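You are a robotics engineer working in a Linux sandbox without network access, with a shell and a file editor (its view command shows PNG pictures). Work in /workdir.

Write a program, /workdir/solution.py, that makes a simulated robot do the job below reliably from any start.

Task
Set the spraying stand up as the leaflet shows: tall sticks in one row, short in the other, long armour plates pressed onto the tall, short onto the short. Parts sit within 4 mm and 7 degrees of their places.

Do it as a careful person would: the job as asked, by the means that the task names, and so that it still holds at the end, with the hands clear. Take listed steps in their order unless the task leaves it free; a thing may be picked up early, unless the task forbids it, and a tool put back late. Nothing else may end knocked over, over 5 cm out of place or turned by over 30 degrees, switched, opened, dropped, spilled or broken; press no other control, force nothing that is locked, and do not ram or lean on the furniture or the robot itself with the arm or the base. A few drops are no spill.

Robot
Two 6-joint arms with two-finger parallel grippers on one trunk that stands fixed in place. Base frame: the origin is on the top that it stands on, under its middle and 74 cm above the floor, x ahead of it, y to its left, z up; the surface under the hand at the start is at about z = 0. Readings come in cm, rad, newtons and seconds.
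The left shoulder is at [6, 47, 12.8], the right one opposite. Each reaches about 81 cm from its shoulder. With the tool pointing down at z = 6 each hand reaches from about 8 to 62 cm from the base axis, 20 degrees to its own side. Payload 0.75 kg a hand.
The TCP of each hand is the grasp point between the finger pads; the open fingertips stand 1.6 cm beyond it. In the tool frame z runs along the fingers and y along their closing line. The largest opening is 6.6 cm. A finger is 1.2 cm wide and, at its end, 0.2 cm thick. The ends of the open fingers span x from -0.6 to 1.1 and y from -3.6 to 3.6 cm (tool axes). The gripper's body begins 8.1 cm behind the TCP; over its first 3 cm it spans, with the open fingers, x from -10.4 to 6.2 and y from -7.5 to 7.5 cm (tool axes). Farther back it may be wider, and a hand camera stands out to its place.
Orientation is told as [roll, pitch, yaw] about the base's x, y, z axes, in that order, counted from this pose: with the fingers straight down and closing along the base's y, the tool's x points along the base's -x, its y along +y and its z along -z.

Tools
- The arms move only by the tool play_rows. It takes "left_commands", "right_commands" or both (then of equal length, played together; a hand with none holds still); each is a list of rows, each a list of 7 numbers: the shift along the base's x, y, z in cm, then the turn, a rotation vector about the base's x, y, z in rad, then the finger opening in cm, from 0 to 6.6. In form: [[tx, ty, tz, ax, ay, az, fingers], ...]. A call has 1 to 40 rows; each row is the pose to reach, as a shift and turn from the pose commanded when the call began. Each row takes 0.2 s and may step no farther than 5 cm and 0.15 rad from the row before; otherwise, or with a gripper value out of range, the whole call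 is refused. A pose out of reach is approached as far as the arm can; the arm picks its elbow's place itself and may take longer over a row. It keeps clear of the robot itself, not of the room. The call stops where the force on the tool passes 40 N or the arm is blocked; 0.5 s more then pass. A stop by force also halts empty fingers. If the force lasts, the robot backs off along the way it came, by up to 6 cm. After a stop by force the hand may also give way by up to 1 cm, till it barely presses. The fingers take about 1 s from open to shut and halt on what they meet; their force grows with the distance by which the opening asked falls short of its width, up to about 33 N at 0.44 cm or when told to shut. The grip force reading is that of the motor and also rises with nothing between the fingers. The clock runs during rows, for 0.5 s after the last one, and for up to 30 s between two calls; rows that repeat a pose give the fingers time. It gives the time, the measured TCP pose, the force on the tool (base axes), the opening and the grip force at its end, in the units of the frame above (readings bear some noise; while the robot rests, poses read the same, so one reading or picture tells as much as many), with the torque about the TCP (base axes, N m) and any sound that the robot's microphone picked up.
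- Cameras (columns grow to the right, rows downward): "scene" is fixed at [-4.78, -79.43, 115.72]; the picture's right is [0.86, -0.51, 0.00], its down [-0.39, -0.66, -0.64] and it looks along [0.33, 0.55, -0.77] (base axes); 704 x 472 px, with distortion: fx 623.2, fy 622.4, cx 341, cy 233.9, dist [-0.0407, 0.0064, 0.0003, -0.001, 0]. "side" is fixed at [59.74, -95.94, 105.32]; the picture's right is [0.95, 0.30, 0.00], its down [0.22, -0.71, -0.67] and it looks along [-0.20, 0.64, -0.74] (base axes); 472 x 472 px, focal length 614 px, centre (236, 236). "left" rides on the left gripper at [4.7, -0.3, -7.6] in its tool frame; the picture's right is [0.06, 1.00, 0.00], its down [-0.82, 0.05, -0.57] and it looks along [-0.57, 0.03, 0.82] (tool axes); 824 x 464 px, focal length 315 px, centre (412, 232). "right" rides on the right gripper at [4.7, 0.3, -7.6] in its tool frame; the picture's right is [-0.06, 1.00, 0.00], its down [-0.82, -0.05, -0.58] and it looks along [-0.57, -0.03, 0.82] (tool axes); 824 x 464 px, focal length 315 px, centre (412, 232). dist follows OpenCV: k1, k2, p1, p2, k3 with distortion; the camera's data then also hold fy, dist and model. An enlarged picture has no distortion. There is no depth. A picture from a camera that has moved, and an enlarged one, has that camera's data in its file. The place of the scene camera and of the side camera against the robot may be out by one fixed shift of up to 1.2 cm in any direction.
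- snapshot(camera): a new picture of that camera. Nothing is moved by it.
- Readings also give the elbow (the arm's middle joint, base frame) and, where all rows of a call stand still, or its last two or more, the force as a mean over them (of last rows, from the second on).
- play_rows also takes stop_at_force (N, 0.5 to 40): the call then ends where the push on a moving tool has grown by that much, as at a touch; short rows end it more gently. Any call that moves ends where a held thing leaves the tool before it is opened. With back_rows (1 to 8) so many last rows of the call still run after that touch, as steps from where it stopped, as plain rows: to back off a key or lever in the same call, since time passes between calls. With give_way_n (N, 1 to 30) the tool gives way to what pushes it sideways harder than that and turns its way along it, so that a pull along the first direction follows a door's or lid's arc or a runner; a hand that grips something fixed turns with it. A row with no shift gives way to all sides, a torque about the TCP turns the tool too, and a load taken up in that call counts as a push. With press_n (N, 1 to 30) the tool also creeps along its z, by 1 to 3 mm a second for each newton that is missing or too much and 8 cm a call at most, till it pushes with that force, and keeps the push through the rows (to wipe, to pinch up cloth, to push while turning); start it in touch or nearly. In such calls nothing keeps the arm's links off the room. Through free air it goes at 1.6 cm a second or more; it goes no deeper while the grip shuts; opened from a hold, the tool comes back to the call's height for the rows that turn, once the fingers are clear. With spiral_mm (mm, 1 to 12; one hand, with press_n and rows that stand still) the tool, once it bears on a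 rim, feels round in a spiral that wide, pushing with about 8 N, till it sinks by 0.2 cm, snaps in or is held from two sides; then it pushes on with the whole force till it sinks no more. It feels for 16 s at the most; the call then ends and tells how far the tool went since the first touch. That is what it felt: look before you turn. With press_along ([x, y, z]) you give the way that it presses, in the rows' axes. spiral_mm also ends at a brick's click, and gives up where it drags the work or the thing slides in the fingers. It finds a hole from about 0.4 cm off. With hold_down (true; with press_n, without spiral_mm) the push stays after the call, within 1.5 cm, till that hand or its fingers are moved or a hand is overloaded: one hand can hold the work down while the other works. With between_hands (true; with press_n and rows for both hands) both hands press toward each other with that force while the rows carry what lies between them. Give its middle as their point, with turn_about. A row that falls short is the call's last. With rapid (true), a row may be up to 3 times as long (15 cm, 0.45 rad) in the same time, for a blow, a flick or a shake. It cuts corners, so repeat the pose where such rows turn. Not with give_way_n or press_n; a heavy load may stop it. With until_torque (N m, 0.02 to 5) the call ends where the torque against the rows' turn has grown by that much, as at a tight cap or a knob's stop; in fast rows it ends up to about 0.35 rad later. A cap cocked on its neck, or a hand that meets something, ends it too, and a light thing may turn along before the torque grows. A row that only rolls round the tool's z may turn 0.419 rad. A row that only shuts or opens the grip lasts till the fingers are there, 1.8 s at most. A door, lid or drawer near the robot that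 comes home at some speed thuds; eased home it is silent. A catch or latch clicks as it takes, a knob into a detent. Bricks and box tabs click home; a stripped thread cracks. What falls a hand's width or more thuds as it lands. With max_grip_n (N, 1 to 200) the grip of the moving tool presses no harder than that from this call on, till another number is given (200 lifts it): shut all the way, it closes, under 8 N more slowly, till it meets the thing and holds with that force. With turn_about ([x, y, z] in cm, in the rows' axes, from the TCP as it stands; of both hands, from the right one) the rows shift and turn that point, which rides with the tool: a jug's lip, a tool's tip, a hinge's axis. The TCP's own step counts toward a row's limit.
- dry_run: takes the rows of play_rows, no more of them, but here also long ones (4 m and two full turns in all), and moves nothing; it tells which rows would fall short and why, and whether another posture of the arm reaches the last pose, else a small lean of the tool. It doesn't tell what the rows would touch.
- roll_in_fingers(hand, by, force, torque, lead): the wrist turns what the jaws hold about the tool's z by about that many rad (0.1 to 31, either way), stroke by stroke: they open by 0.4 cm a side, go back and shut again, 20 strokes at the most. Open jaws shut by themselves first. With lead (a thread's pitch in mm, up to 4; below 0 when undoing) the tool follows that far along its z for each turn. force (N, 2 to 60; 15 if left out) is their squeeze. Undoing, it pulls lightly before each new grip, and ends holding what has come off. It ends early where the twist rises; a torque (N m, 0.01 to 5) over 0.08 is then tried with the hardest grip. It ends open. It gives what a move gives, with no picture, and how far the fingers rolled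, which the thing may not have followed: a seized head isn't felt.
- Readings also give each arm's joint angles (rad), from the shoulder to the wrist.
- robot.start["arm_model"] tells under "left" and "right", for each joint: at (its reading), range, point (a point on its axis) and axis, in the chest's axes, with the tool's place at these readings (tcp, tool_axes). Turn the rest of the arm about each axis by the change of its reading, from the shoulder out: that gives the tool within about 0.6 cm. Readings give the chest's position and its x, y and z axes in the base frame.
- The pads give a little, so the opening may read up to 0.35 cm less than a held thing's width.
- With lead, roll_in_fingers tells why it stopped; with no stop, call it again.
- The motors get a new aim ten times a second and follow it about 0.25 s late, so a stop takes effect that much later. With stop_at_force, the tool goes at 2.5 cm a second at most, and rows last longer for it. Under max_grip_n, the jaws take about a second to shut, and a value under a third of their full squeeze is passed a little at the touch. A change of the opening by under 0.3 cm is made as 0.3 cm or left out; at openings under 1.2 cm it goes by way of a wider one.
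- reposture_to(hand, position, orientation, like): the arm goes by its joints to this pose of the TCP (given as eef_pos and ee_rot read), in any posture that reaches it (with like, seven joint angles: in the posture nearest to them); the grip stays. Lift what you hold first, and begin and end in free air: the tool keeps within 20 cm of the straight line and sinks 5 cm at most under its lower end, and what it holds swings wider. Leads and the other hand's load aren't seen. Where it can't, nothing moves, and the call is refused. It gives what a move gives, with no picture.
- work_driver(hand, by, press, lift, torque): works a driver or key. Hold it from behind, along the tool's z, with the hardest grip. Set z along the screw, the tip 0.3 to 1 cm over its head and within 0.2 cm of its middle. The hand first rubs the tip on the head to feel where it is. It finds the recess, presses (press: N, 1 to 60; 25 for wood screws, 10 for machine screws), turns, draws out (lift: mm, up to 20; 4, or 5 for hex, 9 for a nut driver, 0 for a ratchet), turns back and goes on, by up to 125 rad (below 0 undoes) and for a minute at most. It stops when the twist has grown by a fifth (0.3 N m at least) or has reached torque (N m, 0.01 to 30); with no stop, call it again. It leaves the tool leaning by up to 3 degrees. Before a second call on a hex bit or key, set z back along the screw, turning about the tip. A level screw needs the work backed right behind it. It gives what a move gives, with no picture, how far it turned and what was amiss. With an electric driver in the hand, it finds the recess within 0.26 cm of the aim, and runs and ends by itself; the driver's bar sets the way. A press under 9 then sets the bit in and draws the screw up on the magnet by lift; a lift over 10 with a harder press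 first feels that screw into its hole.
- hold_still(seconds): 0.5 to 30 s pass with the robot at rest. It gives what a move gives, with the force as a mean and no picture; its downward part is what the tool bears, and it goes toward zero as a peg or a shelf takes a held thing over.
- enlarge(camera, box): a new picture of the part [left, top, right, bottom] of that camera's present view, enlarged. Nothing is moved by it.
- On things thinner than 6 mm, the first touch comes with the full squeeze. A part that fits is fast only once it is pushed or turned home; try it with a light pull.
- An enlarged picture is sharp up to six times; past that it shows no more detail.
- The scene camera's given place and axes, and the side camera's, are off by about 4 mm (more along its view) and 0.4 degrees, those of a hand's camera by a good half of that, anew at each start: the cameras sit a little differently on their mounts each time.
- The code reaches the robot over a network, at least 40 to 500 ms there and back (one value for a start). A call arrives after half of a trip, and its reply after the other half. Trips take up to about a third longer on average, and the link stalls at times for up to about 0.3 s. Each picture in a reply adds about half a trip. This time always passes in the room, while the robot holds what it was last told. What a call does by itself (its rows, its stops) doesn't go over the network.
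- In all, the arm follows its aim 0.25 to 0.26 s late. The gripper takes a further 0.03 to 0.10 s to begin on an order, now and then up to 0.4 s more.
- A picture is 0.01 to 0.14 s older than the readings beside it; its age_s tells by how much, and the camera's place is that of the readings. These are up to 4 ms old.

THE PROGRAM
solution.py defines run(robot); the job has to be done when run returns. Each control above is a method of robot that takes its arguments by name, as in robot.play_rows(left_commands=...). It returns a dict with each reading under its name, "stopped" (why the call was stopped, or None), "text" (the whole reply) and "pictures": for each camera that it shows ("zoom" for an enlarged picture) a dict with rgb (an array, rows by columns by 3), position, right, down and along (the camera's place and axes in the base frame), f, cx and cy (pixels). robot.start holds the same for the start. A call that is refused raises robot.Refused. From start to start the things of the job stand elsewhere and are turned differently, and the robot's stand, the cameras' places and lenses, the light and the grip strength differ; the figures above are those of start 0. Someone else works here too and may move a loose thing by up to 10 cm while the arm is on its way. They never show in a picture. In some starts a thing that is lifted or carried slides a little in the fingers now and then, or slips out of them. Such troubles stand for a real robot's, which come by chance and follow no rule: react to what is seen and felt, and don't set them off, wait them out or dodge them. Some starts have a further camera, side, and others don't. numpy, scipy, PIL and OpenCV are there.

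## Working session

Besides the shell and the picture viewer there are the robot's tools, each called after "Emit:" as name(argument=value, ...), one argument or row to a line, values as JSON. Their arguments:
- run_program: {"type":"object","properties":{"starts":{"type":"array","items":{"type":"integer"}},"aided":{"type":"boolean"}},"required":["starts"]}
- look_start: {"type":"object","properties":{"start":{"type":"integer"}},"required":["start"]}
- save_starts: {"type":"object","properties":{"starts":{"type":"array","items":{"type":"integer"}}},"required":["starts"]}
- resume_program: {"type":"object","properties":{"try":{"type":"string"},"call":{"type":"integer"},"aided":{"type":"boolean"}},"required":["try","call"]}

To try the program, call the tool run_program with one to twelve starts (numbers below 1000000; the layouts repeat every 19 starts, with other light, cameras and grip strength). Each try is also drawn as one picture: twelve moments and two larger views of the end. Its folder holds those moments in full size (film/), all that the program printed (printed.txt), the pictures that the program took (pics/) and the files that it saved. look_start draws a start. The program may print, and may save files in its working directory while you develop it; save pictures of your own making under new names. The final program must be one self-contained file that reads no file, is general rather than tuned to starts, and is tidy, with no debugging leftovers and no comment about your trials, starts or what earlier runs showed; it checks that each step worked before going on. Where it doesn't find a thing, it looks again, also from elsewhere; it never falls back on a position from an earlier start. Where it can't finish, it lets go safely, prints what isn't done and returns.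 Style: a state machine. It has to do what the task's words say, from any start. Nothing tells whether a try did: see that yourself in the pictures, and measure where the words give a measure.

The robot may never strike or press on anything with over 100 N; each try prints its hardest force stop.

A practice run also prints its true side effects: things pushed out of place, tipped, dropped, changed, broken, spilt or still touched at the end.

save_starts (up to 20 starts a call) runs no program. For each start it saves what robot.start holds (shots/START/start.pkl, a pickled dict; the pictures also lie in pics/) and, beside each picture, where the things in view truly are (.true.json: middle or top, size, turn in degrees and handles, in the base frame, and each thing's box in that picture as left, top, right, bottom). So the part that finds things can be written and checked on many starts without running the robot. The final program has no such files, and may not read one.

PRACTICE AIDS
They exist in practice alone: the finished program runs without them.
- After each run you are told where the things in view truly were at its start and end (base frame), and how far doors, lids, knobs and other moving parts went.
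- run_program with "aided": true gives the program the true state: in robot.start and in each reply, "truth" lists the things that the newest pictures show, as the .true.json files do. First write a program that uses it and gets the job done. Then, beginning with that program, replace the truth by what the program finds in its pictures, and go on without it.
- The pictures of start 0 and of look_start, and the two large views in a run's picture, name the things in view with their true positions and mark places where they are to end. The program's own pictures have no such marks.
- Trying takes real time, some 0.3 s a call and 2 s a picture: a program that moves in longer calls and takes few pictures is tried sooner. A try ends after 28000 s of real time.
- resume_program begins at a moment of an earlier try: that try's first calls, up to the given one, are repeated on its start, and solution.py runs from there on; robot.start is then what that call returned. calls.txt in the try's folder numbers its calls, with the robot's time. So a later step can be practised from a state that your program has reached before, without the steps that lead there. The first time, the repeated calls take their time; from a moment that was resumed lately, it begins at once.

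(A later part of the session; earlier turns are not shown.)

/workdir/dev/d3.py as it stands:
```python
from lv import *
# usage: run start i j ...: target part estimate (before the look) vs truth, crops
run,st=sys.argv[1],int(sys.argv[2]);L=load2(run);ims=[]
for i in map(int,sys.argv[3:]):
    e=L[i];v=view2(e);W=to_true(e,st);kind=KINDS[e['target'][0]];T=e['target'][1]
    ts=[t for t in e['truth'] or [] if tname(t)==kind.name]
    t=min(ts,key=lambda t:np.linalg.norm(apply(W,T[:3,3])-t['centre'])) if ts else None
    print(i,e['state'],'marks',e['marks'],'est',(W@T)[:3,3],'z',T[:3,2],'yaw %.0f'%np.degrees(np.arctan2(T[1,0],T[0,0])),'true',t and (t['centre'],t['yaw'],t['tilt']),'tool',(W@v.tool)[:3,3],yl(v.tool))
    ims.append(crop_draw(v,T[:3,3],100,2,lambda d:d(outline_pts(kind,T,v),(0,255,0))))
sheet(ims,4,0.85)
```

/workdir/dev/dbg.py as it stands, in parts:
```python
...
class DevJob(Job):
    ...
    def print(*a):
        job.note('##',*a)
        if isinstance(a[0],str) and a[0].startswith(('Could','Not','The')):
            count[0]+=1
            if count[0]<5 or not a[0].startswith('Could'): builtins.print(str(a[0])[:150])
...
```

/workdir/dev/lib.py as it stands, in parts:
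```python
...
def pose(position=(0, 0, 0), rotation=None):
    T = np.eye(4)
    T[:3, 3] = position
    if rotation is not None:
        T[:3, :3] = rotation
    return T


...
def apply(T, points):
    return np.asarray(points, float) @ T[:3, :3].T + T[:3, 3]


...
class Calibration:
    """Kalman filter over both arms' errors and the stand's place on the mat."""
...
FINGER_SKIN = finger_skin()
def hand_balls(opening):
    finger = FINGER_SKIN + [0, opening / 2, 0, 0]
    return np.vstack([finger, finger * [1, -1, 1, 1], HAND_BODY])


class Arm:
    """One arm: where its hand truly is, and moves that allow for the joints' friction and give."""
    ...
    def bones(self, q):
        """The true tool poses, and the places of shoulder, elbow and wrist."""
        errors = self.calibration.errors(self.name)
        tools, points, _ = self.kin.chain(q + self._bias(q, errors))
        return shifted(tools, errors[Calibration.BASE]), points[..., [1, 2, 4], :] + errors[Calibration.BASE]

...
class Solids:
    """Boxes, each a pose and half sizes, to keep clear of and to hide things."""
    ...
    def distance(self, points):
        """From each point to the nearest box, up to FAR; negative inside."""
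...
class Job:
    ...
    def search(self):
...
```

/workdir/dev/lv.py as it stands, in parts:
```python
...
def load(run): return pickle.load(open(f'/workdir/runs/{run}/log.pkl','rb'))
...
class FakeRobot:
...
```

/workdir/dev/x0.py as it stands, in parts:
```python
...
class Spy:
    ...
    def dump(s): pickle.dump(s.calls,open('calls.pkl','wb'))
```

Emit:
run_program(
  starts=[6,9],
)

```text
start 6: the program ran to its end; ended at 423 s after 1628 calls; force stops 0; side effects: none; picture: runs/017_start6/film.png
truly, at the start (base frame, cm): tall painting stick middle [39.0, 19.0, 6.1], turned -90.0 degrees; tall painting stick middle [39.0, 24.0, 6.1], turned -90.0 degrees; tall painting stick middle [39.0, 29.0, 6.1], turned -90.0 degrees; tall painting stick middle [39.0, 34.0, 6.1], turned -90.0 degrees; short painting stick middle [39.0, -19.0, 4.6], turned -90.0 degrees; short painting stick middle [39.0, -24.0, 4.6], turned -90.0 degrees; short painting stick middle [39.0, -29.0, 4.6], turned -90.0 degrees; short painting stick middle [39.0, -34.0, 4.6], turned -90.0 degrees; long bent armour plate middle [26.3, -9.1, 1.5], turned 150.0 degrees; long bent armour plate middle [26.6, 39.2, 1.5], turned -12.0 degrees; long bent armour plate middle [22.6, 7.8, 1.5], turned -118.0 degrees; long bent armour plate middle [16.7, 16.4, 1.5], turned -46.0 degrees; short bent armour plate middle [26.5, -1.2, 1.5], turned 69.0 degrees; short bent armour plate middle [26.3, -34.2, 1.5], turned 84.0 degrees; short bent armour plate middle [23.0, -20.1, 1.5], turned -138.0 degrees; short bent armour plate middle [14.2, -23.9, 0.7], turned 74.0 degrees
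truly, at the end (base frame, cm): tall painting stick middle [39.0, 19.0, 6.1], turned -90.0 degrees; tall painting stick middle [39.0, 24.0, 6.1], turned -90.0 degrees; tall painting stick middle [39.0, 29.0, 6.1], turned -90.0 degrees; tall painting stick middle [39.0, 34.0, 6.1], turned -90.0 degrees; short painting stick middle [39.0, -19.0, 4.6], turned -90.0 degrees; short painting stick middle [39.0, -24.0, 4.6], turned -90.0 degrees; short painting stick middle [39.0, -29.0, 4.6], turned -90.0 degrees; short painting stick middle [39.0, -34.0, 4.6], turned -90.0 degrees; long bent armour plate middle [26.3, -9.1, 1.5], turned 150.0 degrees; long bent armour plate middle [26.6, 39.2, 1.5], turned -12.0 degrees; long bent armour plate middle [22.6, 7.8, 1.5], turned -118.0 degrees; long bent armour plate middle [16.7, 16.4, 1.5], turned -46.0 degrees; short bent armour plate middle [26.5, -1.2, 1.5], turned 69.0 degrees; short bent armour plate middle [26.3, -34.2, 1.5], turned 84.0 degrees; short bent armour plate middle [23.0, -20.1, 1.5], turned -138.0 degrees; short bent armour plate middle [14.2, -23.9, 0.7], turned 74.0 degrees
1626
{'stopped': None, 'text': "right hand would fall short: row 21, 22 (row 21: the arm would meet the robot's body; short by 0.7 cm and 0.0 rad; no clear posture reaches the last pose from here; it does with the tool turned by [-0.244, 0.0, -0.07] rad about the base axes)", 'right hand would fall short': "row 21, 22 (row 21: the arm would meet the robot's body; short by 0.7 cm and 0.0 rad; no clear posture reaches the last pose from here; it does with the tool turned by [-0.244, 0.0, -0.07] rad abo
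{'stopped': None, 'text': 'every row is in reach', 'every row is in reach': ''}
{'stopped': None, 'text': 'every row is in reach', 'every row is in reach': ''}
{'stopped': None, 'text': 'every row is in reach', 'every row is in reach': ''}

start 9: the program ran to its end; ended at 272 s after 2595 calls; force stops 0; side effects: none; picture: runs/017_start9/film.png
truly, at the start (base frame, cm): tall painting stick middle [39.0, 19.0, 6.1], turned -90.0 degrees; tall painting stick middle [39.0, 24.0, 6.1], turned -90.0 degrees; tall painting stick middle [39.0, 29.0, 6.1], turned -90.0 degrees; tall painting stick middle [39.0, 34.0, 6.1], turned -90.0 degrees; short painting stick middle [39.0, -19.0, 4.6], turned -90.0 degrees; short painting stick middle [39.0, -24.0, 4.6], turned -90.0 degrees; short painting stick middle [39.0, -29.0, 4.6], turned -90.0 degrees; short painting stick middle [39.0, -34.0, 4.6], turned -90.0 degrees; long bent armour plate middle [35.1, 18.8, 1.5], turned -111.0 degrees; long bent armour plate middle [30.2, 31.9, 1.5], turned 99.0 degrees; long bent armour plate middle [23.8, -8.5, 1.5], turned -18.0 degrees; long bent armour plate middle [23.3, 4.7, 1.5], turned 25.0 degrees; short bent armour plate middle [47.0, -1.7, 0.9], turned -51.0 degrees; short bent armour plate middle [44.2, -41.5, 0.7], turned 7.0 degrees; short bent armour plate middle [21.5, -21.3, 1.5], turned -46.0 degrees; short bent armour plate middle [13.7, -30.7, 0.9], turned 88.0 degrees
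truly, at the end (base frame, cm): tall painting stick middle [39.0, 19.0, 6.1], turned -90.0 degrees; tall painting stick middle [39.0, 24.0, 6.1], turned -90.0 degrees; tall painting stick middle [39.0, 29.0, 6.1], turned -90.0 degrees; tall painting stick middle [39.0, 34.0, 6.1], turned -90.0 degrees; short painting stick middle [39.0, -19.0, 4.6], turned -90.0 degrees; short painting stick middle [39.0, -24.0, 4.6], turned -90.0 degrees; short painting stick middle [39.0, -29.0, 4.6], turned -90.0 degrees; short painting stick middle [39.0, -34.0, 4.6], turned -90.0 degrees; long bent armour plate middle [35.1, 18.8, 1.5], turned -111.0 degrees; long bent armour plate middle [30.2, 31.9, 1.5], turned 99.0 degrees; long bent armour plate middle [23.8, -8.5, 1.5], turned -18.0 degrees; long bent armour plate middle [23.3, 4.7, 1.5], turned 25.0 degrees; short bent armour plate middle [47.0, -1.7, 0.9], turned -51.0 degrees; short bent armour plate middle [44.2, -41.5, 0.7], turned 7.0 degrees; short bent armour plate middle [21.5, -21.3, 1.5], turned -46.0 degrees; short bent armour plate middle [13.7, -30.7, 0.9], turned 88.0 degrees
2593
{'stopped': None, 'text': 'every row is in reach', 'every row is in reach': ''}
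{'stopped': None, 'text': 'every row is in reach', 'every row is in reach': ''}
{'stopped': None, 'text': 'every row is in reach', 'every row is in reach': ''}
{'stopped': None, 'text': 'every row is in reach', 'every row is in reach': ''}
```

```bash
cd /workdir/dev; cat > d4.py <<'E'
from lv import *
import re,collections
D=[]
for run in('017_start6','017_start9'):
    for n,qs,grip,r in pickle.load(open(f'/workdir/runs/{run}/self.pkl','rb')):
        t=r if isinstance(r,str) else r['text'];D.append((run,n,qs,grip,t))
print(collections.Counter((d[0],re.sub(r'[-\d\.,\[\] ]+',' ',d[4])[:90]) for d in D).most_common(20))
cal=Calibration(('left','right'),np.zeros(3));A={n:Arm(FakeRobot(6),n,cal) for n in('left','right')}
S=[]
for run,n,qs,grip,t in D:
    m=re.match(r"\w+ hand would fall short: row ([\d, ]+) \(row (\d+): ([^;]*);",t)
    if t.startswith('every'): S+=[(run,n,q,grip,0) for q in qs[7:]]
    elif m and 'body' in m[3]:
        k=int(m[2])-1
        if k>8: S+=[(run,n,q,grip,0) for q in qs[7:k-1]]+[(run,n,qs[k],grip,1)]
pickle.dump(S,open('/workdir/v/self.pkl','wb'))
rows=[]
for run,n,q,grip,bad in S:
    if bad:
        a=A[n];T,J=a.bones(q);B=hand_balls(grip);C=apply(T,B[:,:3]);s=a.kin.shoulder
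        fore=np.linspace(J[1],J[2],12);upper=np.linspace(J[0],J[1],12)
        def box(c,h,P,r): d=Solids([(pose(c),h)]);d.FAR=30;x=d.distance(P)-r;return x.min()
        rows.append([run[-1]=='9',box((s[0],s[1],1.2),(10,10,1.2),C,B[:,3]),box((s[0],s[1],7),(6,6,7),C,B[:,3]),box((0,0,3),(5,5,3),C,B[:,3]),box((0,0,60),(2.5,2.5,60),C,B[:,3]),box((0,0,60),(2.5,2.5,60),fore,3.5),
            (np.linalg.norm(C[:,None]-upper,axis=2).min(1)-B[:,3]).min(),(np.linalg.norm(C[:,None]-fore[:9],axis=2).min(1)-B[:,3]).min(),q[2],q[4],*T[:3,3]*[1,a.side,1]])
R=np.array(rows);print(len(R),len(S));print('run plate col foot mast mast-fore upper fore q3 q5');print(R[np.argsort(R[:,11])][::len(R)//45].round(1))
E
python3 d4.py
```

```text
[(('017_start9', 'every row is in reach'), 1661), (('017_start6', 'every row is in reach'), 995), (('017_start9', "left hand would fall short: row (row : the arm would meet the robot's body; short by cm an"), 324), (('017_start9', "right hand would fall short: row (row : the arm would meet the robot's body; short by cm a"), 308), (('017_start6', "left hand would fall short: row (row : the arm would meet the robot's body; short by cm an"), 214), (('017_start6', "right hand would fall short: row (row : the arm would meet the robot's body; short by cm a"), 206), (('017_start9', 'left hand would fall short: row (row : joint at its end ( is at the shoulder); short by cm'), 158), (('017_start9', 'right hand would fall short: row (row : joint at its end ( is at the shoulder); short by c'), 134), (('017_start6', 'right hand would fall short: row (row : joint at its end ( is at the shoulder); short by c'), 108), (('017_start6', 'left hand would fall short: row (row : joint at its end ( is at the shoulder); short by cm'), 93), (('017_start6', 'right hand would fall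 short: row (row : the arm is stretched; short by cm and rad; no clea'), 4), (('017_start6', 'left hand would fall short: row (row : the arm is stretched; short by cm and rad; no clear'), 3), (('017_start9', 'right hand would fall short: row (row : the arm is stretched; short by cm and rad; another'), 3), (('017_start9', 'left hand would fall short: row (row : the arm is stretched; short by cm and rad; another '), 3), (('017_start6', 'right hand would fall short: row (row : the arm is stretched; short by cm and rad; another'), 2), (('017_start6', 'left hand would fall short: row (row : the arm is stretched; short by cm and rad; another '), 1), (('017_start9', 'left hand would fall short: row (row : the arm is stretched; short by cm and rad; no clear'), 1), (('017_start9', 'right hand would fall short: row (row : the arm is stretched; short by cm and rad; no clea'), 1)]
975 48751
run plate col foot mast mast-fore upper fore q3 q5
[[  0.   26.   26.    5.1  -2.2  -5.1  26.    4.2   1.2   1.    7.2 -12.4   8.7]
 [  1.   26.   26.    3.4   0.8  -4.1  21.5   4.2   0.7   1.8  13.9  -5.5   7.4]
 [  1.   26.   26.   -1.1  -1.7   3.7  26.    4.2   1.5   1.    7.9  -2.6   4.9]
 [  1.   26.   26.   -0.2  -2.3   4.5  25.6   4.2   1.9   0.5   8.1  -0.2   5. ]
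 [  1.   26.   26.    4.1  -5.7  -5.3  26.    4.2   1.4   1.4  10.7   1.    8.4]
 [  0.   26.   26.   -0.3  -1.9   2.4  25.7   4.2   1.9   0.7  10.3   2.4   3.7]
 [  0.   26.   26.    2.8  -3.4   0.   26.    4.2   1.5   1.4  14.    4.9   5.9]
 [  0.   24.7  26.    0.9  -2.7  -2.1  23.4   4.2   1.7   1.5  11.9   8.3   6.7]
 [  1.    4.   -1.4  23.5  25.7  26.5   7.4   4.2   2.8   0.3  19.4  27.    5.8]
 [  0.    2.5   1.9  22.2  24.6  26.5   8.4   4.2   2.8   0.7   8.7  30.    2.2]
 [  0.    0.6   1.6  22.   25.1  26.5  10.6   4.2   2.5   1.3   9.5  31.5   3.2]
 [  1.    3.3  -0.3  23.8  22.8  26.5   6.4   4.2   2.7   1.   10.2  32.5   5.6]
 [  1.    2.   -0.   24.7  26.   26.5   8.5   4.2   2.6   1.1  13.6  33.2   5.9]
 [  1.    3.5  -0.   22.8  23.7  26.5   5.8   4.2   2.7   1.1  10.7  33.8   7.4]
 [  0.    2.1   3.7  26.   26.   26.5  11.6   4.2   2.5   1.4  15.1  34.3   5.9]
 [  1.    5.3   2.9  21.3  22.3  24.8  10.1   4.2   2.5   1.4   8.1  34.8   9.3]
 [  1.    2.6   3.7  14.   16.8  19.3  11.5   4.2   2.5   1.4  12.9  35.3   6.5]
 [  1.    5.2   0.4  26.   26.   26.5   6.8   4.2   2.6   1.2  13.3  35.8   9.2]
 [  1.    2.7  -0.1  26.   26.   26.5   7.2   4.2   2.7   1.1  17.3  36.3   6.8]
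 [  1.    4.9   1.   22.8  23.7  26.5   8.2   4.2   2.6   1.4   9.1  36.8   9. ]
 [  1.    5.6   0.3  26.   26.   26.5   6.3   4.2   2.6   1.3  11.3  37.1   9.7]
 [  0.    3.8   1.5  26.   26.   26.5   8.6   4.2   2.6   1.3  18.5  37.6   7.9]
 [  0.    3.    4.2  26.   26.   26.5  13.2   4.2   2.4   1.5  17.9  38.2   6.7]
 [  0.    3.7   0.7  26.   25.8  26.3   8.1   4.2   2.6   1.3  18.6  38.5   7.9]
 [  1.    4.7  -0.1  26.   26.   26.5   7.9   4.2   2.6   1.2  17.8  39.    8.9]
 [  1.    6.7   0.2  20.2  20.1  25.1   7.3   4.2   2.6   1.6   6.8  39.3  10.7]
 [  0.    3.3   1.4  26.   26.   26.5   8.4   4.2   2.6   1.2  19.1  39.9   7.5]
 [  1.    3.   -0.1  24.8  26.   26.5   7.7   4.2   2.8   1.1  23.2  40.3   6.1]
 [  1.    2.4   2.4  26.   26.   26.5   8.5   4.2   2.7   1.2  21.7  40.9   5.1]
 [  0.    3.4   1.3  26.   26.   26.5   7.7   4.2   2.7   1.1  20.9  41.5   5.5]
 [  0.    4.1   0.5  26.   26.   26.5   7.1   4.2   2.8   1.   22.2  41.8   5.3]
 [  1.    4.2   0.4  25.2  25.5  26.1   8.8   4.2   2.7   1.3  23.9  42.4   7. ]
 [  1.    5.3   2.2  26.   26.   26.5   8.3   4.2   2.5   1.5  17.1  42.7   9.4]
 [  1.    5.    0.3  26.   26.   26.5   6.7   4.2   2.6   1.3  18.5  43.    9.1]
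 [  0.    5.3   0.8  26.   26.   26.5   9.5   4.2   2.5   1.5  16.   43.7   9.3]
 [  1.    3.    0.4  26.   26.   26.5   7.3   4.2   2.6   1.1  20.4  44.6   7. ]
 [  1.    4.1   1.9  26.   26.   26.5   8.2   4.2   2.6   1.2  20.2  45.1   8.1]
 [  0.    8.2  -1.   26.   26.   26.5   4.7   4.2   2.6   1.6  14.1  45.6  12.3]
 [  1.    5.5   2.7  26.   26.   26.5   9.3   4.2   2.5   1.4  18.5  46.    9.5]
 [  1.    8.7  -1.4  26.   26.   26.5   5.3   4.2   2.6   1.6  12.4  46.6  12.8]
 [  0.    5.   -0.9  26.   26.   26.5   5.1   4.2   2.8   1.2  18.7  47.2   9.1]
 [  1.    4.1   1.5  26.   26.   26.5   7.6   4.2   2.6   1.2  19.7  47.8   8.1]
 [  0.    2.9   1.4  26.   26.   26.5   7.5   4.2   2.6   1.1  21.2  48.6   6.5]
 [  1.    5.9  -0.4  26.   26.   26.5   6.7   4.2   2.5   1.6  14.6  49.2   9.7]
 [  1.    7.5  -0.7  26.   26.   26.5   4.9   4.2   2.6   1.6  13.5  49.9  11.7]
 [  1.    2.5   2.4  26.   26.   26.5   8.8   4.2   2.7   0.8  22.6  51.2   3.4]
 [  0.    8.2  -1.6  26.   26.   26.5   4.9   4.2   2.8   1.5  19.5  52.8  12. ]]
```

```bash
cd /workdir/dev; cat > d5.py <<'E'
from lv import *
import re,collections
from scipy.optimize import minimize,differential_evolution
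cal=Calibration(('left','right'),np.zeros(3));A={n:Arm(FakeRobot(6),n,cal) for n in('left','right')}
D=[]
for run in('017_start6','017_start9'):
    for n,qs,grip,r in pickle.load(open(f'/workdir/runs/{run}/self.pkl','rb')):
        t=r if isinstance(r,str) else r['text'];D.append((run,n,qs,grip,t))
k=0
for d in D:
    if 'joint at' in d[4] and k<8:
        row=int(re.search(r'\(row (\d+)',d[4])[1]);print(d[4][22:130][:110],d[2][row-2],d[2][row-1]);k+=1
S=pickle.load(open('/workdir/v/self.pkl','rb'))
rng=np.random.default_rng(0)
def feats(S):
    C=[];F=[]
    for run,n,q,grip,bad in S:
        a=A[n];T,J=a.bones(q);B=hand_balls(grip);C.append(apply(T,B[:,:3]));F.append(np.linspace(J[1],J[2],10))
    return np.array(C),np.array(F),B[:,3],np.array([A[s[1]].kin.shoulder for s in S]),np.array([s[4] for s in S])
bad=[s for s in S if s[4]];good=[S[i-1] for i in range(len(S)) if S[i][4]]+[S[i] for i in rng.choice(len(S),3000) if not S[i][4]]
C,F,r,sh,y=feats(bad+good)
def box(P,c,h): d=np.abs(P-c)-h;return np.linalg.norm(np.maximum(d,0),axis=-1)+np.minimum(d.max(-1),0)
near=np.abs(C[:,:,1].mean(1))>20
idx=np.r_[np.arange(0,len(FINGER_SKIN)*2,5),np.arange(len(FINGER_SKIN)*2,C.shape[1])];C=C[:,idx];r=r[idx]
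P=(C-(sh*[1,1,0])[:,None])[near];Y=y[near]
def g1(p): return np.minimum((box(P,[p[0],0,0],[p[1],p[2],p[3]])-r).min(1),(box(P,[0,0,0],[p[4],p[4],p[5]])-r).min(1)-p[6])
def loss(g,Y): return np.sum(np.where(Y,3*np.maximum(g+0.3,0),np.minimum(np.maximum(-g,0),1.5)))
res=minimize(lambda p:loss(g1(p),Y),[0,11,11,7,3,16,4],method='Powell',options=dict(maxiter=6,xtol=.05));g=g1(res.x);print(res.x,np.mean(g[Y==1]>0),np.mean(g[Y==0]<0),np.percentile(g[Y==1],[1,25,50,75,99]),np.percentile(g[Y==0],[0,1,5]))
P=C[~near];Fm=F[~near];Y=y[~near]
def g2(p): return np.min([(box(P,[p[4],0,0],[p[0],p[0],p[1]])-r).min(1),(np.hypot(P[...,0]-p[4],P[...,1])-r).min(1)-p[2],np.hypot(Fm[...,0]-p[4],Fm[...,1]).min(1)-p[3]],0)
res=minimize(lambda p:loss(g2(p),Y),[5,4,2,4,0],method='Powell',options=dict(maxiter=6,xtol=.05));g=g2(res.x);print(res.x,np.mean(g[Y==1]>0),np.mean(g[Y==0]<0),np.percentile(g[Y==1],[1,25,50,75,99]),np.percentile(g[Y==0],[0,1,5]))
E
python3 d5.py
```

```text
[ 0.27 11.41 11.12  8.66  0.87 12.47  4.97] 0.0812807881773399 0.17242798353909464 [-3.97 -1.7  -1.09 -0.55  0.9 ] [-3.89 -1.95 -1.03]
[ 6.34  6.85  0.52  2.66 -0.88] 0.07975460122699386 0.07123473541383989 [-4.07 -1.69 -1.07 -0.43  0.75] [-3.4  -1.96 -0.39]
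```

```bash
cd /workdir/dev; cat > d6.py <<'E'
from lv import *
import re,collections
D=[]
for run in('017_start6','017_start9'):
    for n,qs,grip,r in pickle.load(open(f'/workdir/runs/{run}/self.pkl','rb')):
        t=r if isinstance(r,str) else r['text'];D.append((run,n,qs,grip,t))
J=[(int(re.search(r'joint (\d)',d[4])[1]),int(re.search(r'\(row (\d+)',d[4])[1]),d) for d in D if 'at its end' in d[4]]
print(collections.Counter((j,row) for j,row,d in J).most_common(12))
for j,row,d in J[:10]: print(j,row,d[4][22:150],d[2][row-2],d[2][row-1])
E
python3 d6.py
```

```text
[((6, 8), 247), ((6, 7), 215), ((6, 6), 23), ((5, 8), 5), ((5, 7), 2), ((4, 8), 1)]
6 7 short: row 7, 8, 9, 10, 11, 12, 13, 14, 15, 16, 17, 18, 19, 20, 21, 22 (row 7: joint 6 at its end (1 is at the shoulder); short  [ 0.87 -0.34  2.24 -0.11  1.04 -1.92] [ 1.02 -0.32  2.29 -0.13  0.97 -2.24]
6 7 hort: row 7, 8, 9, 10, 11, 12, 13, 14, 15, 16, 17, 18, 19, 20, 21, 22 (row 7: joint 6 at its end (1 is at the shoulder); short b [ 0.72 -0.59  2.44 -0.04  0.99 -2.25] [ 0.84 -0.62  2.51 -0.05  0.92 -2.62]
6 7 hort: row 7, 8, 9, 10, 11, 12, 13, 14, 15, 16, 17, 18, 19, 20, 21, 22 (row 7: joint 6 at its end (1 is at the shoulder); short b [ 0.69 -0.    1.88  0.13  1.6  -2.12] [ 0.8   0.07  1.87  0.16  1.62 -2.47]
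6 6 short: row 6, 7, 8, 9, 10, 11, 12, 13, 14, 15, 16, 17, 18, 19, 20, 21, 22 (row 6: joint 6 at its end (1 is at the shoulder); sho [ 0.8   0.16  1.61 -0.01  1.2  -1.88] [ 0.96  0.28  1.55 -0.01  1.15 -2.25]
6 8 short: row 8, 9, 10, 11, 12, 13, 14, 15, 16, 17, 18, 19, 20, 21, 22 (row 8: joint 6 at its end (1 is at the shoulder); short by  [ 0.94  0.38  1.27  0.35  1.89 -2.1 ] [ 1.08  0.49  1.17  0.4   1.95 -2.4 ]
6 8 short: row 8, 9, 10, 11, 12, 13, 14, 15, 16, 17, 18, 19, 20, 21, 22 (row 8: joint 6 at its end (1 is at the shoulder); short by  [ 0.66 -0.32  2.19  0.02  1.28 -2.4 ] [ 0.75 -0.3   2.22  0.02  1.26 -2.74]
6 8 short: row 8, 9, 10, 11, 12, 13, 14, 15, 16, 17, 18, 19, 20, 21, 22 (row 8: joint 6 at its end (1 is at the shoulder); short by  [ 0.8   0.29  1.63  0.21  1.45 -2.19] [ 0.92  0.39  1.59  0.23  1.45 -2.5 ]
6 7 short: row 7, 8, 9, 10, 11, 12, 13, 14, 15, 16, 17, 18, 19, 20, 21, 22 (row 7: joint 6 at its end (1 is at the shoulder); short  [ 0.79 -0.63  2.42 -0.05  0.93 -2.24] [ 0.93 -0.67  2.5  -0.07  0.85 -2.62]
6 8 short: row 8, 9, 10, 11, 12, 13, 14, 15, 16, 17, 18, 19, 20, 21, 22 (row 8: joint 6 at its end (1 is at the shoulder); short by  [ 0.46  0.11  1.83  0.1   2.01 -2.64] [ 0.53  0.19  1.81  0.11  2.09 -3.02]
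6 7 short: row 7, 8, 9, 10, 11, 12, 13, 14, 15, 16, 17, 18, 19, 20, 21, 22 (row 7: joint 6 at its end (1 is at the shoulder); short  [ 1.01 -0.65  2.55 -0.5   0.66 -1.72] [ 1.18 -0.69  2.65 -0.58  0.52 -2.  ]
```

```bash
cd /workdir/dev; tail -n +100 ../runs/016_start2/trace.txt | cut -c1-190 | tail -52
```

```text
APPROACH>GRIP call 525-527 look 144 t None cpu 0.4 
GRIP>CARRY call 527-533 look 145 t 871.3 cpu 0.2 
CARRY>ALIGN call 533-535 look 146 t 876.0 cpu 0.1  hold [ 0.03 -0.01  1.24] found 0.88 seen 1.00 miss [0.24 3.32]
ALIGN>PRESS call 535-541 look 148 t None cpu 0.3  hold [ 0.04 -0.    1.24] found 0.98 seen 1.00 miss [0.06 1.45]
PRESS>RELEASE call 541-554 look 148 t 899.8 cpu 0.1  hold [ 0.04 -0.    1.24] found 0.98 seen 1.00 miss [ 0.15 -0.  ]
RELEASE>CHECK call 554-556 look 148 t 903.6 cpu 0.0 
CHECK>CHOOSE call 556-557 look 149 t None cpu 0.2 [ 0.    0.    0.    0.    0.   -0.02]True
CHOOSE>APPROACH call 557-557 look 149 t None cpu 2.4 left short plate [26.7  -4.72  1.68] up[-0. -1.  0.] w3.0 -> [23.46  0.4   1.7 ] cost 11.1 z[ 0.12 -0.07 -0.99]
APPROACH>GRIP call 557-561 look 150 t None cpu 0.2 
GRIP>CARRY call 561-567 look 151 t 928.5 cpu 0.3 
CARRY>ALIGN call 567-570 look 152 t 935.9 cpu 0.1  hold [ 0.14 -0.    1.12] found 0.90 seen 1.00 miss [0.27 3.47]
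ALIGN>SET_DOWN call 570-571 look 153 t None cpu 0.2  hold [0.14 0.   1.13] found 0.88 seen 1.00 miss [0.25 3.44]
SET_DOWN>RELEASE call 571-573 look 153 t 940.5 cpu 0.0  hold [0.14 0.   1.13] found 0.88 seen 1.00 miss [0.02 0.08]
RELEASE>CHECK call 573-575 look 153 t 944.3 cpu 0.0 
CHECK>CHOOSE call 575-576 look 154 t None cpu 0.3 
CHOOSE>APPROACH call 576-576 look 154 t None cpu 0.8 right short plate [23.4   0.48  1.69] up[-0.  1. -0.] w3.0 -> [26.5  -4.57  1.45] cost 7.4 z[ 0.53 -0.3  -0.79]
APPROACH>GRIP call 576-580 look 155 t None cpu 0.2 
## Could not close the fingers on the part: the short plate is not where it was
GRIP>RECOVER call 580-582 look 156 t None cpu 0.2 
RECOVER>CHOOSE call 582-585 look 157 t None cpu 0.1 
CHOOSE>APPROACH call 585-585 look 157 t None cpu 1.3 right short plate [23.39  0.48  1.68] up[ 0.   -1.    0.01] w3.0 -> [26.5  -4.57  1.45] cost 9.0 z[-0.53  0.29 -0.8 ]
APPROACH>GRIP call 585-587 look 158 t None cpu 0.3 
GRIP>CARRY call 587-593 look 159 t 979.4 cpu 0.2 
CARRY>ALIGN call 593-595 look 160 t 984.2 cpu 0.2  hold [ 0.09 -0.02  1.21] found 0.69 seen 1.00 miss [0.15 3.66]
ALIGN>SET_DOWN call 595-596 look 161 t None cpu 0.2  hold [ 0.09 -0.02  1.22] found 0.76 seen 1.00 miss [0.22 3.64]
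SET_DOWN>RELEASE call 596-598 look 161 t 988.9 cpu 0.0  hold [ 0.09 -0.02  1.22] found 0.76 seen 1.00 miss [0.09 0.04]
RELEASE>CHECK call 598-600 look 161 t 992.2 cpu 0.0 
CHECK>CHOOSE call 600-601 look 162 t None cpu 0.1 
CHOOSE>APPROACH call 601-601 look 162 t None cpu 0.8 right short plate [26.29 -4.34  1.44] up[-0.  0. -1.] w3.0 -> [23.41  5.4   1.7 ] cost 13.1 z[ 0.25 -0.43 -0.87]
APPROACH>GRIP call 601-603 look 163 t None cpu 0.2 
GRIP>CARRY call 603-609 look 164 t 1005.5 cpu 0.2 
CARRY>ALIGN call 609-611 look 165 t 1010.8 cpu 0.1  hold [ 0.23 -0.    1.38] found 0.96 seen 1.00 miss [0.16 2.92]
ALIGN>SET_DOWN call 611-612 look 166 t None cpu 0.2  hold [ 0.25 -0.02  1.37] found 0.74 seen 1.00 miss [0.15 2.97]
SET_DOWN>RELEASE call 612-614 look 166 t 1015.1 cpu 0.0  hold [ 0.25 -0.02  1.37] found 0.74 seen 1.00 miss [0.09 0.2 ]
RELEASE>CHECK call 614-616 look 166 t 1018.9 cpu 0.0 
CHECK>CHOOSE call 616-617 look 167 t None cpu 0.2 
CHOOSE>APPROACH call 617-617 look 167 t None cpu 0.8 left short plate [23.26  5.37  1.68] up[ 0.  1. -0.] w3.0 -> [23.48 -2.1   1.45] cost 7.4 z[-0.52 -0.32 -0.79]
APPROACH>GRIP call 617-621 look 168 t None cpu 0.2 
## Could not close the fingers on the part: the short plate is not where it was
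GRIP>RECOVER call 621-623 look 169 t None cpu 0.2 
RECOVER>CHOOSE call 623-626 look 170 t None cpu 0.2 
CHOOSE>APPROACH call 626-626 look 170 t None cpu 0.9 left short plate [23.26  5.37  1.69] up[ 0. -1. -0.] w3.0 -> [23.48 -2.1   1.45] cost 8.5 z[-0.52 -0.31 -0.79]
APPROACH>GRIP call 626-628 look 171 t None cpu 0.2 
## Could not close the fingers on the part: the short plate is not where it was
GRIP>RECOVER call 628-630 look 172 t None cpu 0.2 
RECOVER>CHOOSE call 630-633 look 173 t None cpu 0.1 
CHOOSE>APPROACH call 633-633 look 173 t None cpu 1.7 right short plate [23.26  5.37  1.7 ] up[ 0.  1. -0.] w3.0 -> [23.48 -2.1   1.45] cost 9.4 z[ 0.61  0.36 -0.71]
APPROACH>GRIP call 633-637 look 174 t None cpu 0.3 
## Could not close the fingers on the part: the short plate is not where it was
GRIP>RECOVER call 637-639 look 175 t None cpu 0.1 
## Not done: short plate 2
FINISH>FINISH call 639-641 look 175 t 1068.5 cpu 0.0 
```

```bash
cd /workdir/dev; tail -n +50 ../runs/016_start5/trace.txt | cut -c1-190
```

```text
CHOOSE>APPROACH call 186-186 look 54 t None cpu 1.2 left long plate [48.02 38.24  0.9 ] up[-0.01 -1.    0.01] w4.4 -> [25.96 -4.96  1.45] cost 7.9 z[-0.47 -0.17 -0.87]
APPROACH>CHOOSE call 186-191 look 56 t None cpu 0.7 
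CHOOSE>APPROACH call 191-191 look 56 t None cpu 1.4 left long plate [48.02 38.23  0.87] up[0.   1.   0.01] w4.4 -> [23.    0.07  1.45] cost 8.4 z[-0.57 -0.2  -0.8 ]
APPROACH>CHOOSE call 191-194 look 57 t None cpu 0.3 
CHOOSE>APPROACH call 194-194 look 57 t None cpu 1.5 right long plate [ 33.82 -10.4    4.12] up[-0.01 -0.98  0.21] w4.4 -> [25.96 -4.96  1.45] cost 9.2 z[ 0.01  0.54 -0.84]
APPROACH>CHOOSE call 194-197 look 58 t None cpu 0.2 
CHOOSE>APPROACH call 197-197 look 58 t None cpu 1.7 left long plate [47.7  17.67  0.9 ] up[-0.  1.  0.] w4.4 -> [23.    0.07  1.7 ] cost 12.2 z[ 0.13 -0.04 -0.99]
APPROACH>CHOOSE call 197-200 look 59 t None cpu 0.4 
CHOOSE>APPROACH call 200-200 look 59 t None cpu 2.6 left long plate [50.85 25.15  0.89] up[-0.  1.  0.] w4.4 -> [23.    0.07  1.7 ] cost 11.3 z[ 0.37 -0.1  -0.92]
APPROACH>GRIP call 200-202 look 60 t None cpu 0.4 
GRIP>CARRY call 202-208 look 61 t 346.4 cpu 0.2 
CARRY>ALIGN call 208-210 look 62 t 351.7 cpu 0.3  hold [0.05 0.03 1.21] found 0.70 seen 1.00 miss [0.4 4. ]
ALIGN>SET_DOWN call 210-211 look 63 t None cpu 0.6  hold [0.04 0.02 1.2 ] found 0.79 seen 1.00 miss [0.35 4.01]
SET_DOWN>RELEASE call 211-215 look 63 t 358.7 cpu 0.0  hold [0.04 0.02 1.2 ] found 0.79 seen 1.00 miss [0.18 0.04]
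RELEASE>CHECK call 215-217 look 63 t 362.3 cpu 0.0 
CHECK>CHOOSE call 217-218 look 64 t None cpu 0.4 
CHOOSE>APPROACH call 218-218 look 64 t None cpu 0.8 right long plate [23.09  0.22  1.69] up[-0.  1. -0.] w4.4 -> [19.93 -7.4   1.45] cost 7.8 z[-0.3   0.53 -0.79]
APPROACH>GRIP call 218-222 look 65 t None cpu 0.3 
## Could not close the fingers on the part: the long plate is not where it was
GRIP>RECOVER call 222-224 look 66 t None cpu 0.2 
RECOVER>CHOOSE call 224-227 look 67 t None cpu 0.1 
CHOOSE>APPROACH call 227-227 look 67 t None cpu 1.2 right long plate [23.08  0.26  1.7 ] up[-0.  1. -0.] w4.4 -> [19.93 -7.4   1.45] cost 9.0 z[-0.3   0.53 -0.79]
APPROACH>GRIP call 227-229 look 68 t None cpu 0.3 
GRIP>CARRY call 229-236 look 69 t 393.2 cpu 0.3 
CARRY>ALIGN call 236-239 look 70 t 399.4 cpu 0.1  hold [ 0.16 -0.01  1.33] found 0.83 seen 1.00 miss [0.25 3.6 ]
ALIGN>SET_DOWN call 239-240 look 71 t None cpu 0.5  hold [ 0.15 -0.02  1.31] found 1.00 seen 1.00 miss [0.23 3.56]
SET_DOWN>RELEASE call 240-242 look 71 t 403.9 cpu 0.0  hold [ 0.15 -0.02  1.31] found 1.00 seen 1.00 miss [0.09 0.07]
RELEASE>CHECK call 242-244 look 71 t 407.5 cpu 0.0 
CHECK>CHOOSE call 244-245 look 72 t None cpu 0.1 
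CHOOSE>APPROACH call 245-245 look 72 t None cpu 0.0 left long plate [19.85 -7.54  1.43] up[ 0. -0.  1.] w1.8 -> 2 cost 2.9 z[ 0.13 -0.23 -0.97]
APPROACH>GRIP call 245-250 look 73 t None cpu 0.3 
GRIP>CARRY call 250-259 look 74 t 435.0 cpu 0.2 
CARRY>ALIGN call 259-261 look 75 t 438.6 cpu 0.1  hold [0.16 0.   1.33] found 0.97 seen 1.00 miss [0.34 3.85]
ALIGN>PRESS call 261-270 look 78 t None cpu 0.6  hold [0.17 0.01 1.32] found 0.72 seen 1.00 miss [0.07 1.02]
PRESS>RELEASE call 270-280 look 78 t 458.7 cpu 0.1  hold [0.17 0.01 1.32] found 0.72 seen 1.00 miss [ 0.2  -0.09]
RELEASE>CHECK call 280-282 look 78 t 462.3 cpu 0.0 
CHECK>CHOOSE call 282-283 look 79 t None cpu 0.1 [ 0.    0.    0.    0.    0.   -0.03]True
CHOOSE>APPROACH call 283-283 look 79 t None cpu 1.4 right long plate [31.8  -8.97  4.1 ] up[-0.03  0.98 -0.18] w4.4 -> [19.96 -4.9   1.7 ] cost 11.9 z[-0.05 -0.03 -1.  ]
APPROACH>CHOOSE call 283-286 look 80 t None cpu 0.2 
CHOOSE>SEARCH call 286-286 look 80 t None cpu 0.0 
SEARCH>CHOOSE call 286-288 look 81 t None cpu 0.2 [0, 1, 0, -1]
CHOOSE>SEARCH call 288-288 look 81 t None cpu 0.0 
SEARCH>CHOOSE call 288-291 look 82 t None cpu 0.4 [0, 1, 0, -2]
CHOOSE>SEARCH call 291-291 look 82 t None cpu 0.0 
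SEARCH>CHOOSE call 291-293 look 83 t None cpu 0.3 [0, 0, 0, -1]
CHOOSE>APPROACH call 293-293 look 83 t None cpu 0.7 left long plate [47.99 38.24  0.89] up[ 0.    1.   -0.01] w4.4 -> [25.96 -4.96  1.45] cost 7.8 z[-0.48 -0.17 -0.86]
APPROACH>CHOOSE call 293-295 look 84 t None cpu 0.3 
CHOOSE>APPROACH call 295-295 look 84 t None cpu 0.8 left long plate [48.04 38.22  0.88] up[-0. -1. -0.] w4.4 -> [19.96 -4.9   1.45] cost 8.4 z[ 0.47  0.17 -0.87]
APPROACH>CHOOSE call 295-298 look 85 t None cpu 0.2 
CHOOSE>APPROACH call 298-298 look 85 t None cpu 0.8 left long plate [48.03 38.23  0.85] up[0.   1.   0.01] w4.4 -> [23.    0.07  1.45] cost 8.5 z[-0.57 -0.2  -0.8 ]
APPROACH>CHOOSE call 298-301 look 86 t None cpu 0.3 
CHOOSE>SEARCH call 301-301 look 86 t None cpu 0.0 
SEARCH>CHOOSE call 301-303 look 87 t None cpu 0.2 [0, 1, 0, -1]
CHOOSE>SEARCH call 303-303 look 87 t None cpu 0.0 
SEARCH>CHOOSE call 303-306 look 88 t None cpu 0.2 [0, 1, 0, -1]
CHOOSE>SEARCH call 306-306 look 88 t None cpu 0.0 
SEARCH>CHOOSE call 306-308 look 89 t None cpu 0.2 [0, 1, 0, -1]
CHOOSE>SEARCH call 308-308 look 89 t None cpu 0.0 
SEARCH>CHOOSE call 308-310 look 90 t None cpu 0.2 [0, 1, 0, -1]
CHOOSE>SEARCH call 310-310 look 90 t None cpu 0.0 
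SEARCH>CHOOSE call 310-312 look 91 t None cpu 0.2 [0, 1, 0, -1]
CHOOSE>SEARCH call 312-312 look 91 t None cpu 0.0 
SEARCH>CHOOSE call 312-314 look 92 t None cpu 0.2 [0, 1, 0, -1]
CHOOSE>SEARCH call 314-314 look 92 t None cpu 0.0 
SEARCH>CHOOSE call 314-316 look 93 t None cpu 0.2 [0, 1, 0, -1]
CHOOSE>SEARCH call 316-316 look 93 t None cpu 0.0 
SEARCH>CHOOSE call 316-318 look 94 t None cpu 0.2 [0, 1, 0, -1]
CHOOSE>SEARCH call 318-318 look 94 t None cpu 0.0 
SEARCH>CHOOSE call 318-320 look 95 t None cpu 0.2 [0, 1, 0, -1]
CHOOSE>SEARCH call 320-320 look 95 t None cpu 0.0 
SEARCH>CHOOSE call 320-322 look 96 t None cpu 0.2 [0, 1, 0, -1]
CHOOSE>SEARCH call 322-322 look 96 t None cpu 0.0 
SEARCH>CHOOSE call 322-324 look 97 t None cpu 0.3 [0, 1, 0, -1]
CHOOSE>SEARCH call 324-324 look 97 t None cpu 0.0 
SEARCH>CHOOSE call 324-326 look 98 t None cpu 0.2 [0, 1, 0, -1]
CHOOSE>SEARCH call 326-326 look 98 t None cpu 0.0 
SEARCH>CHOOSE call 326-328 look 99 t None cpu 0.2 [0, 1, 0, -1]
CHOOSE>SEARCH call 328-328 look 99 t None cpu 0.0 
SEARCH>CHOOSE call 328-330 look 100 t None cpu 0.2 [0, 1, 0, -1]
## Could not decide which part goes where next: no long plate is in sight and in reach
CHOOSE>RECOVER call 330-330 look 100 t None cpu 0.0 
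## Not done: long plate 4, short stick 1, short stick 2, short stick 3, short stick 4, short plate 1, short plate 2, short plate 3, short plate 4
FINISH>FINISH call 330-331 look 100 t 567.2 cpu 0.0 
```

```bash
cd /workdir/dev; python3 d3.py 016_start2 2 149 150 154 155 156 157 158 162 163 167 168 173 | cut -c1-170
```

```text
149 APPROACH marks 155 est [27.55 -5.15  1.68] z [ 0.86 -0.51  0.  ] yaw -121 true ([27.7, -5.2, 1.7], 59.0, 90) tool [26.76 -4.52  7.  ] 149/-6
150 GRIP marks 130 est [27.54 -5.15  1.68] z [ 0.86 -0.51  0.  ] yaw -120 true ([27.7, -5.2, 1.7], 59.0, 90) tool [27.05 -4.61  4.84] 150/-7
154 APPROACH marks 135 est [24.3   0.08  1.69] z [-0.87  0.49 -0.  ] yaw -119 true ([24.5, 0.0, 1.7], -120.0, 90) tool [20.57  1.8   5.82] 151/-38
155 GRIP marks 105 est [24.29  0.08  1.67] z [-0.87  0.49 -0.01] yaw -119 true ([24.5, 0.0, 1.7], -120.0, 90) tool [22.58  0.87  3.76] 151/-38
156 RECOVER marks 180 est [24.28  0.08  1.68] z [ 0.87 -0.49  0.01] yaw -119 true ([24.5, 0.0, 1.7], -120.0, 90) tool [20.49  2.35  7.52] 151/-38
157 APPROACH marks 153 est [24.28  0.08  1.68] z [ 0.87 -0.49  0.01] yaw -119 true ([24.5, 0.0, 1.7], -120.0, 90) tool [27.39 -2.05  6.64] 149/37
158 GRIP marks 117 est [24.28  0.09  1.7 ] z [ 0.87 -0.49  0.01] yaw -119 true ([24.5, 0.0, 1.7], -120.0, 90) tool [25.76 -0.84  4.48] 151/37
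162 APPROACH marks 136 est [27.15 -4.77  1.44] z [-0. -0. -1.] yaw 30 true ([27.3, -4.8, 1.5], -150.0, 180) tool [25.6  -2.05  6.42] 120/-31
163 GRIP marks 108 est [27.15 -4.77  1.44] z [-0. -0. -1.] yaw 30 true ([27.3, -4.8, 1.5], -150.0, 180) tool [25.95 -3.21  4.46] 120/-30
167 APPROACH marks 154 est [24.2   4.97  1.68] z [ 0.85  0.52 -0.  ] yaw 121 true ([24.4, 4.9, 1.7], 120.0, 90) tool [27.59  7.24  6.17] 31/-37
168 GRIP marks 113 est [24.19  4.97  1.68] z [ 0.86  0.51 -0.  ] yaw 121 true ([24.4, 4.9, 1.7], 120.0, 90) tool [25.98  6.23  4.16] 31/-37
173 APPROACH marks 201 est [24.2   4.97  1.7 ] z [-0.86 -0.51 -0.  ] yaw -59 true ([24.4, 4.9, 1.7], 120.0, 90) tool [20.49  2.51  5.47] 31/45
```

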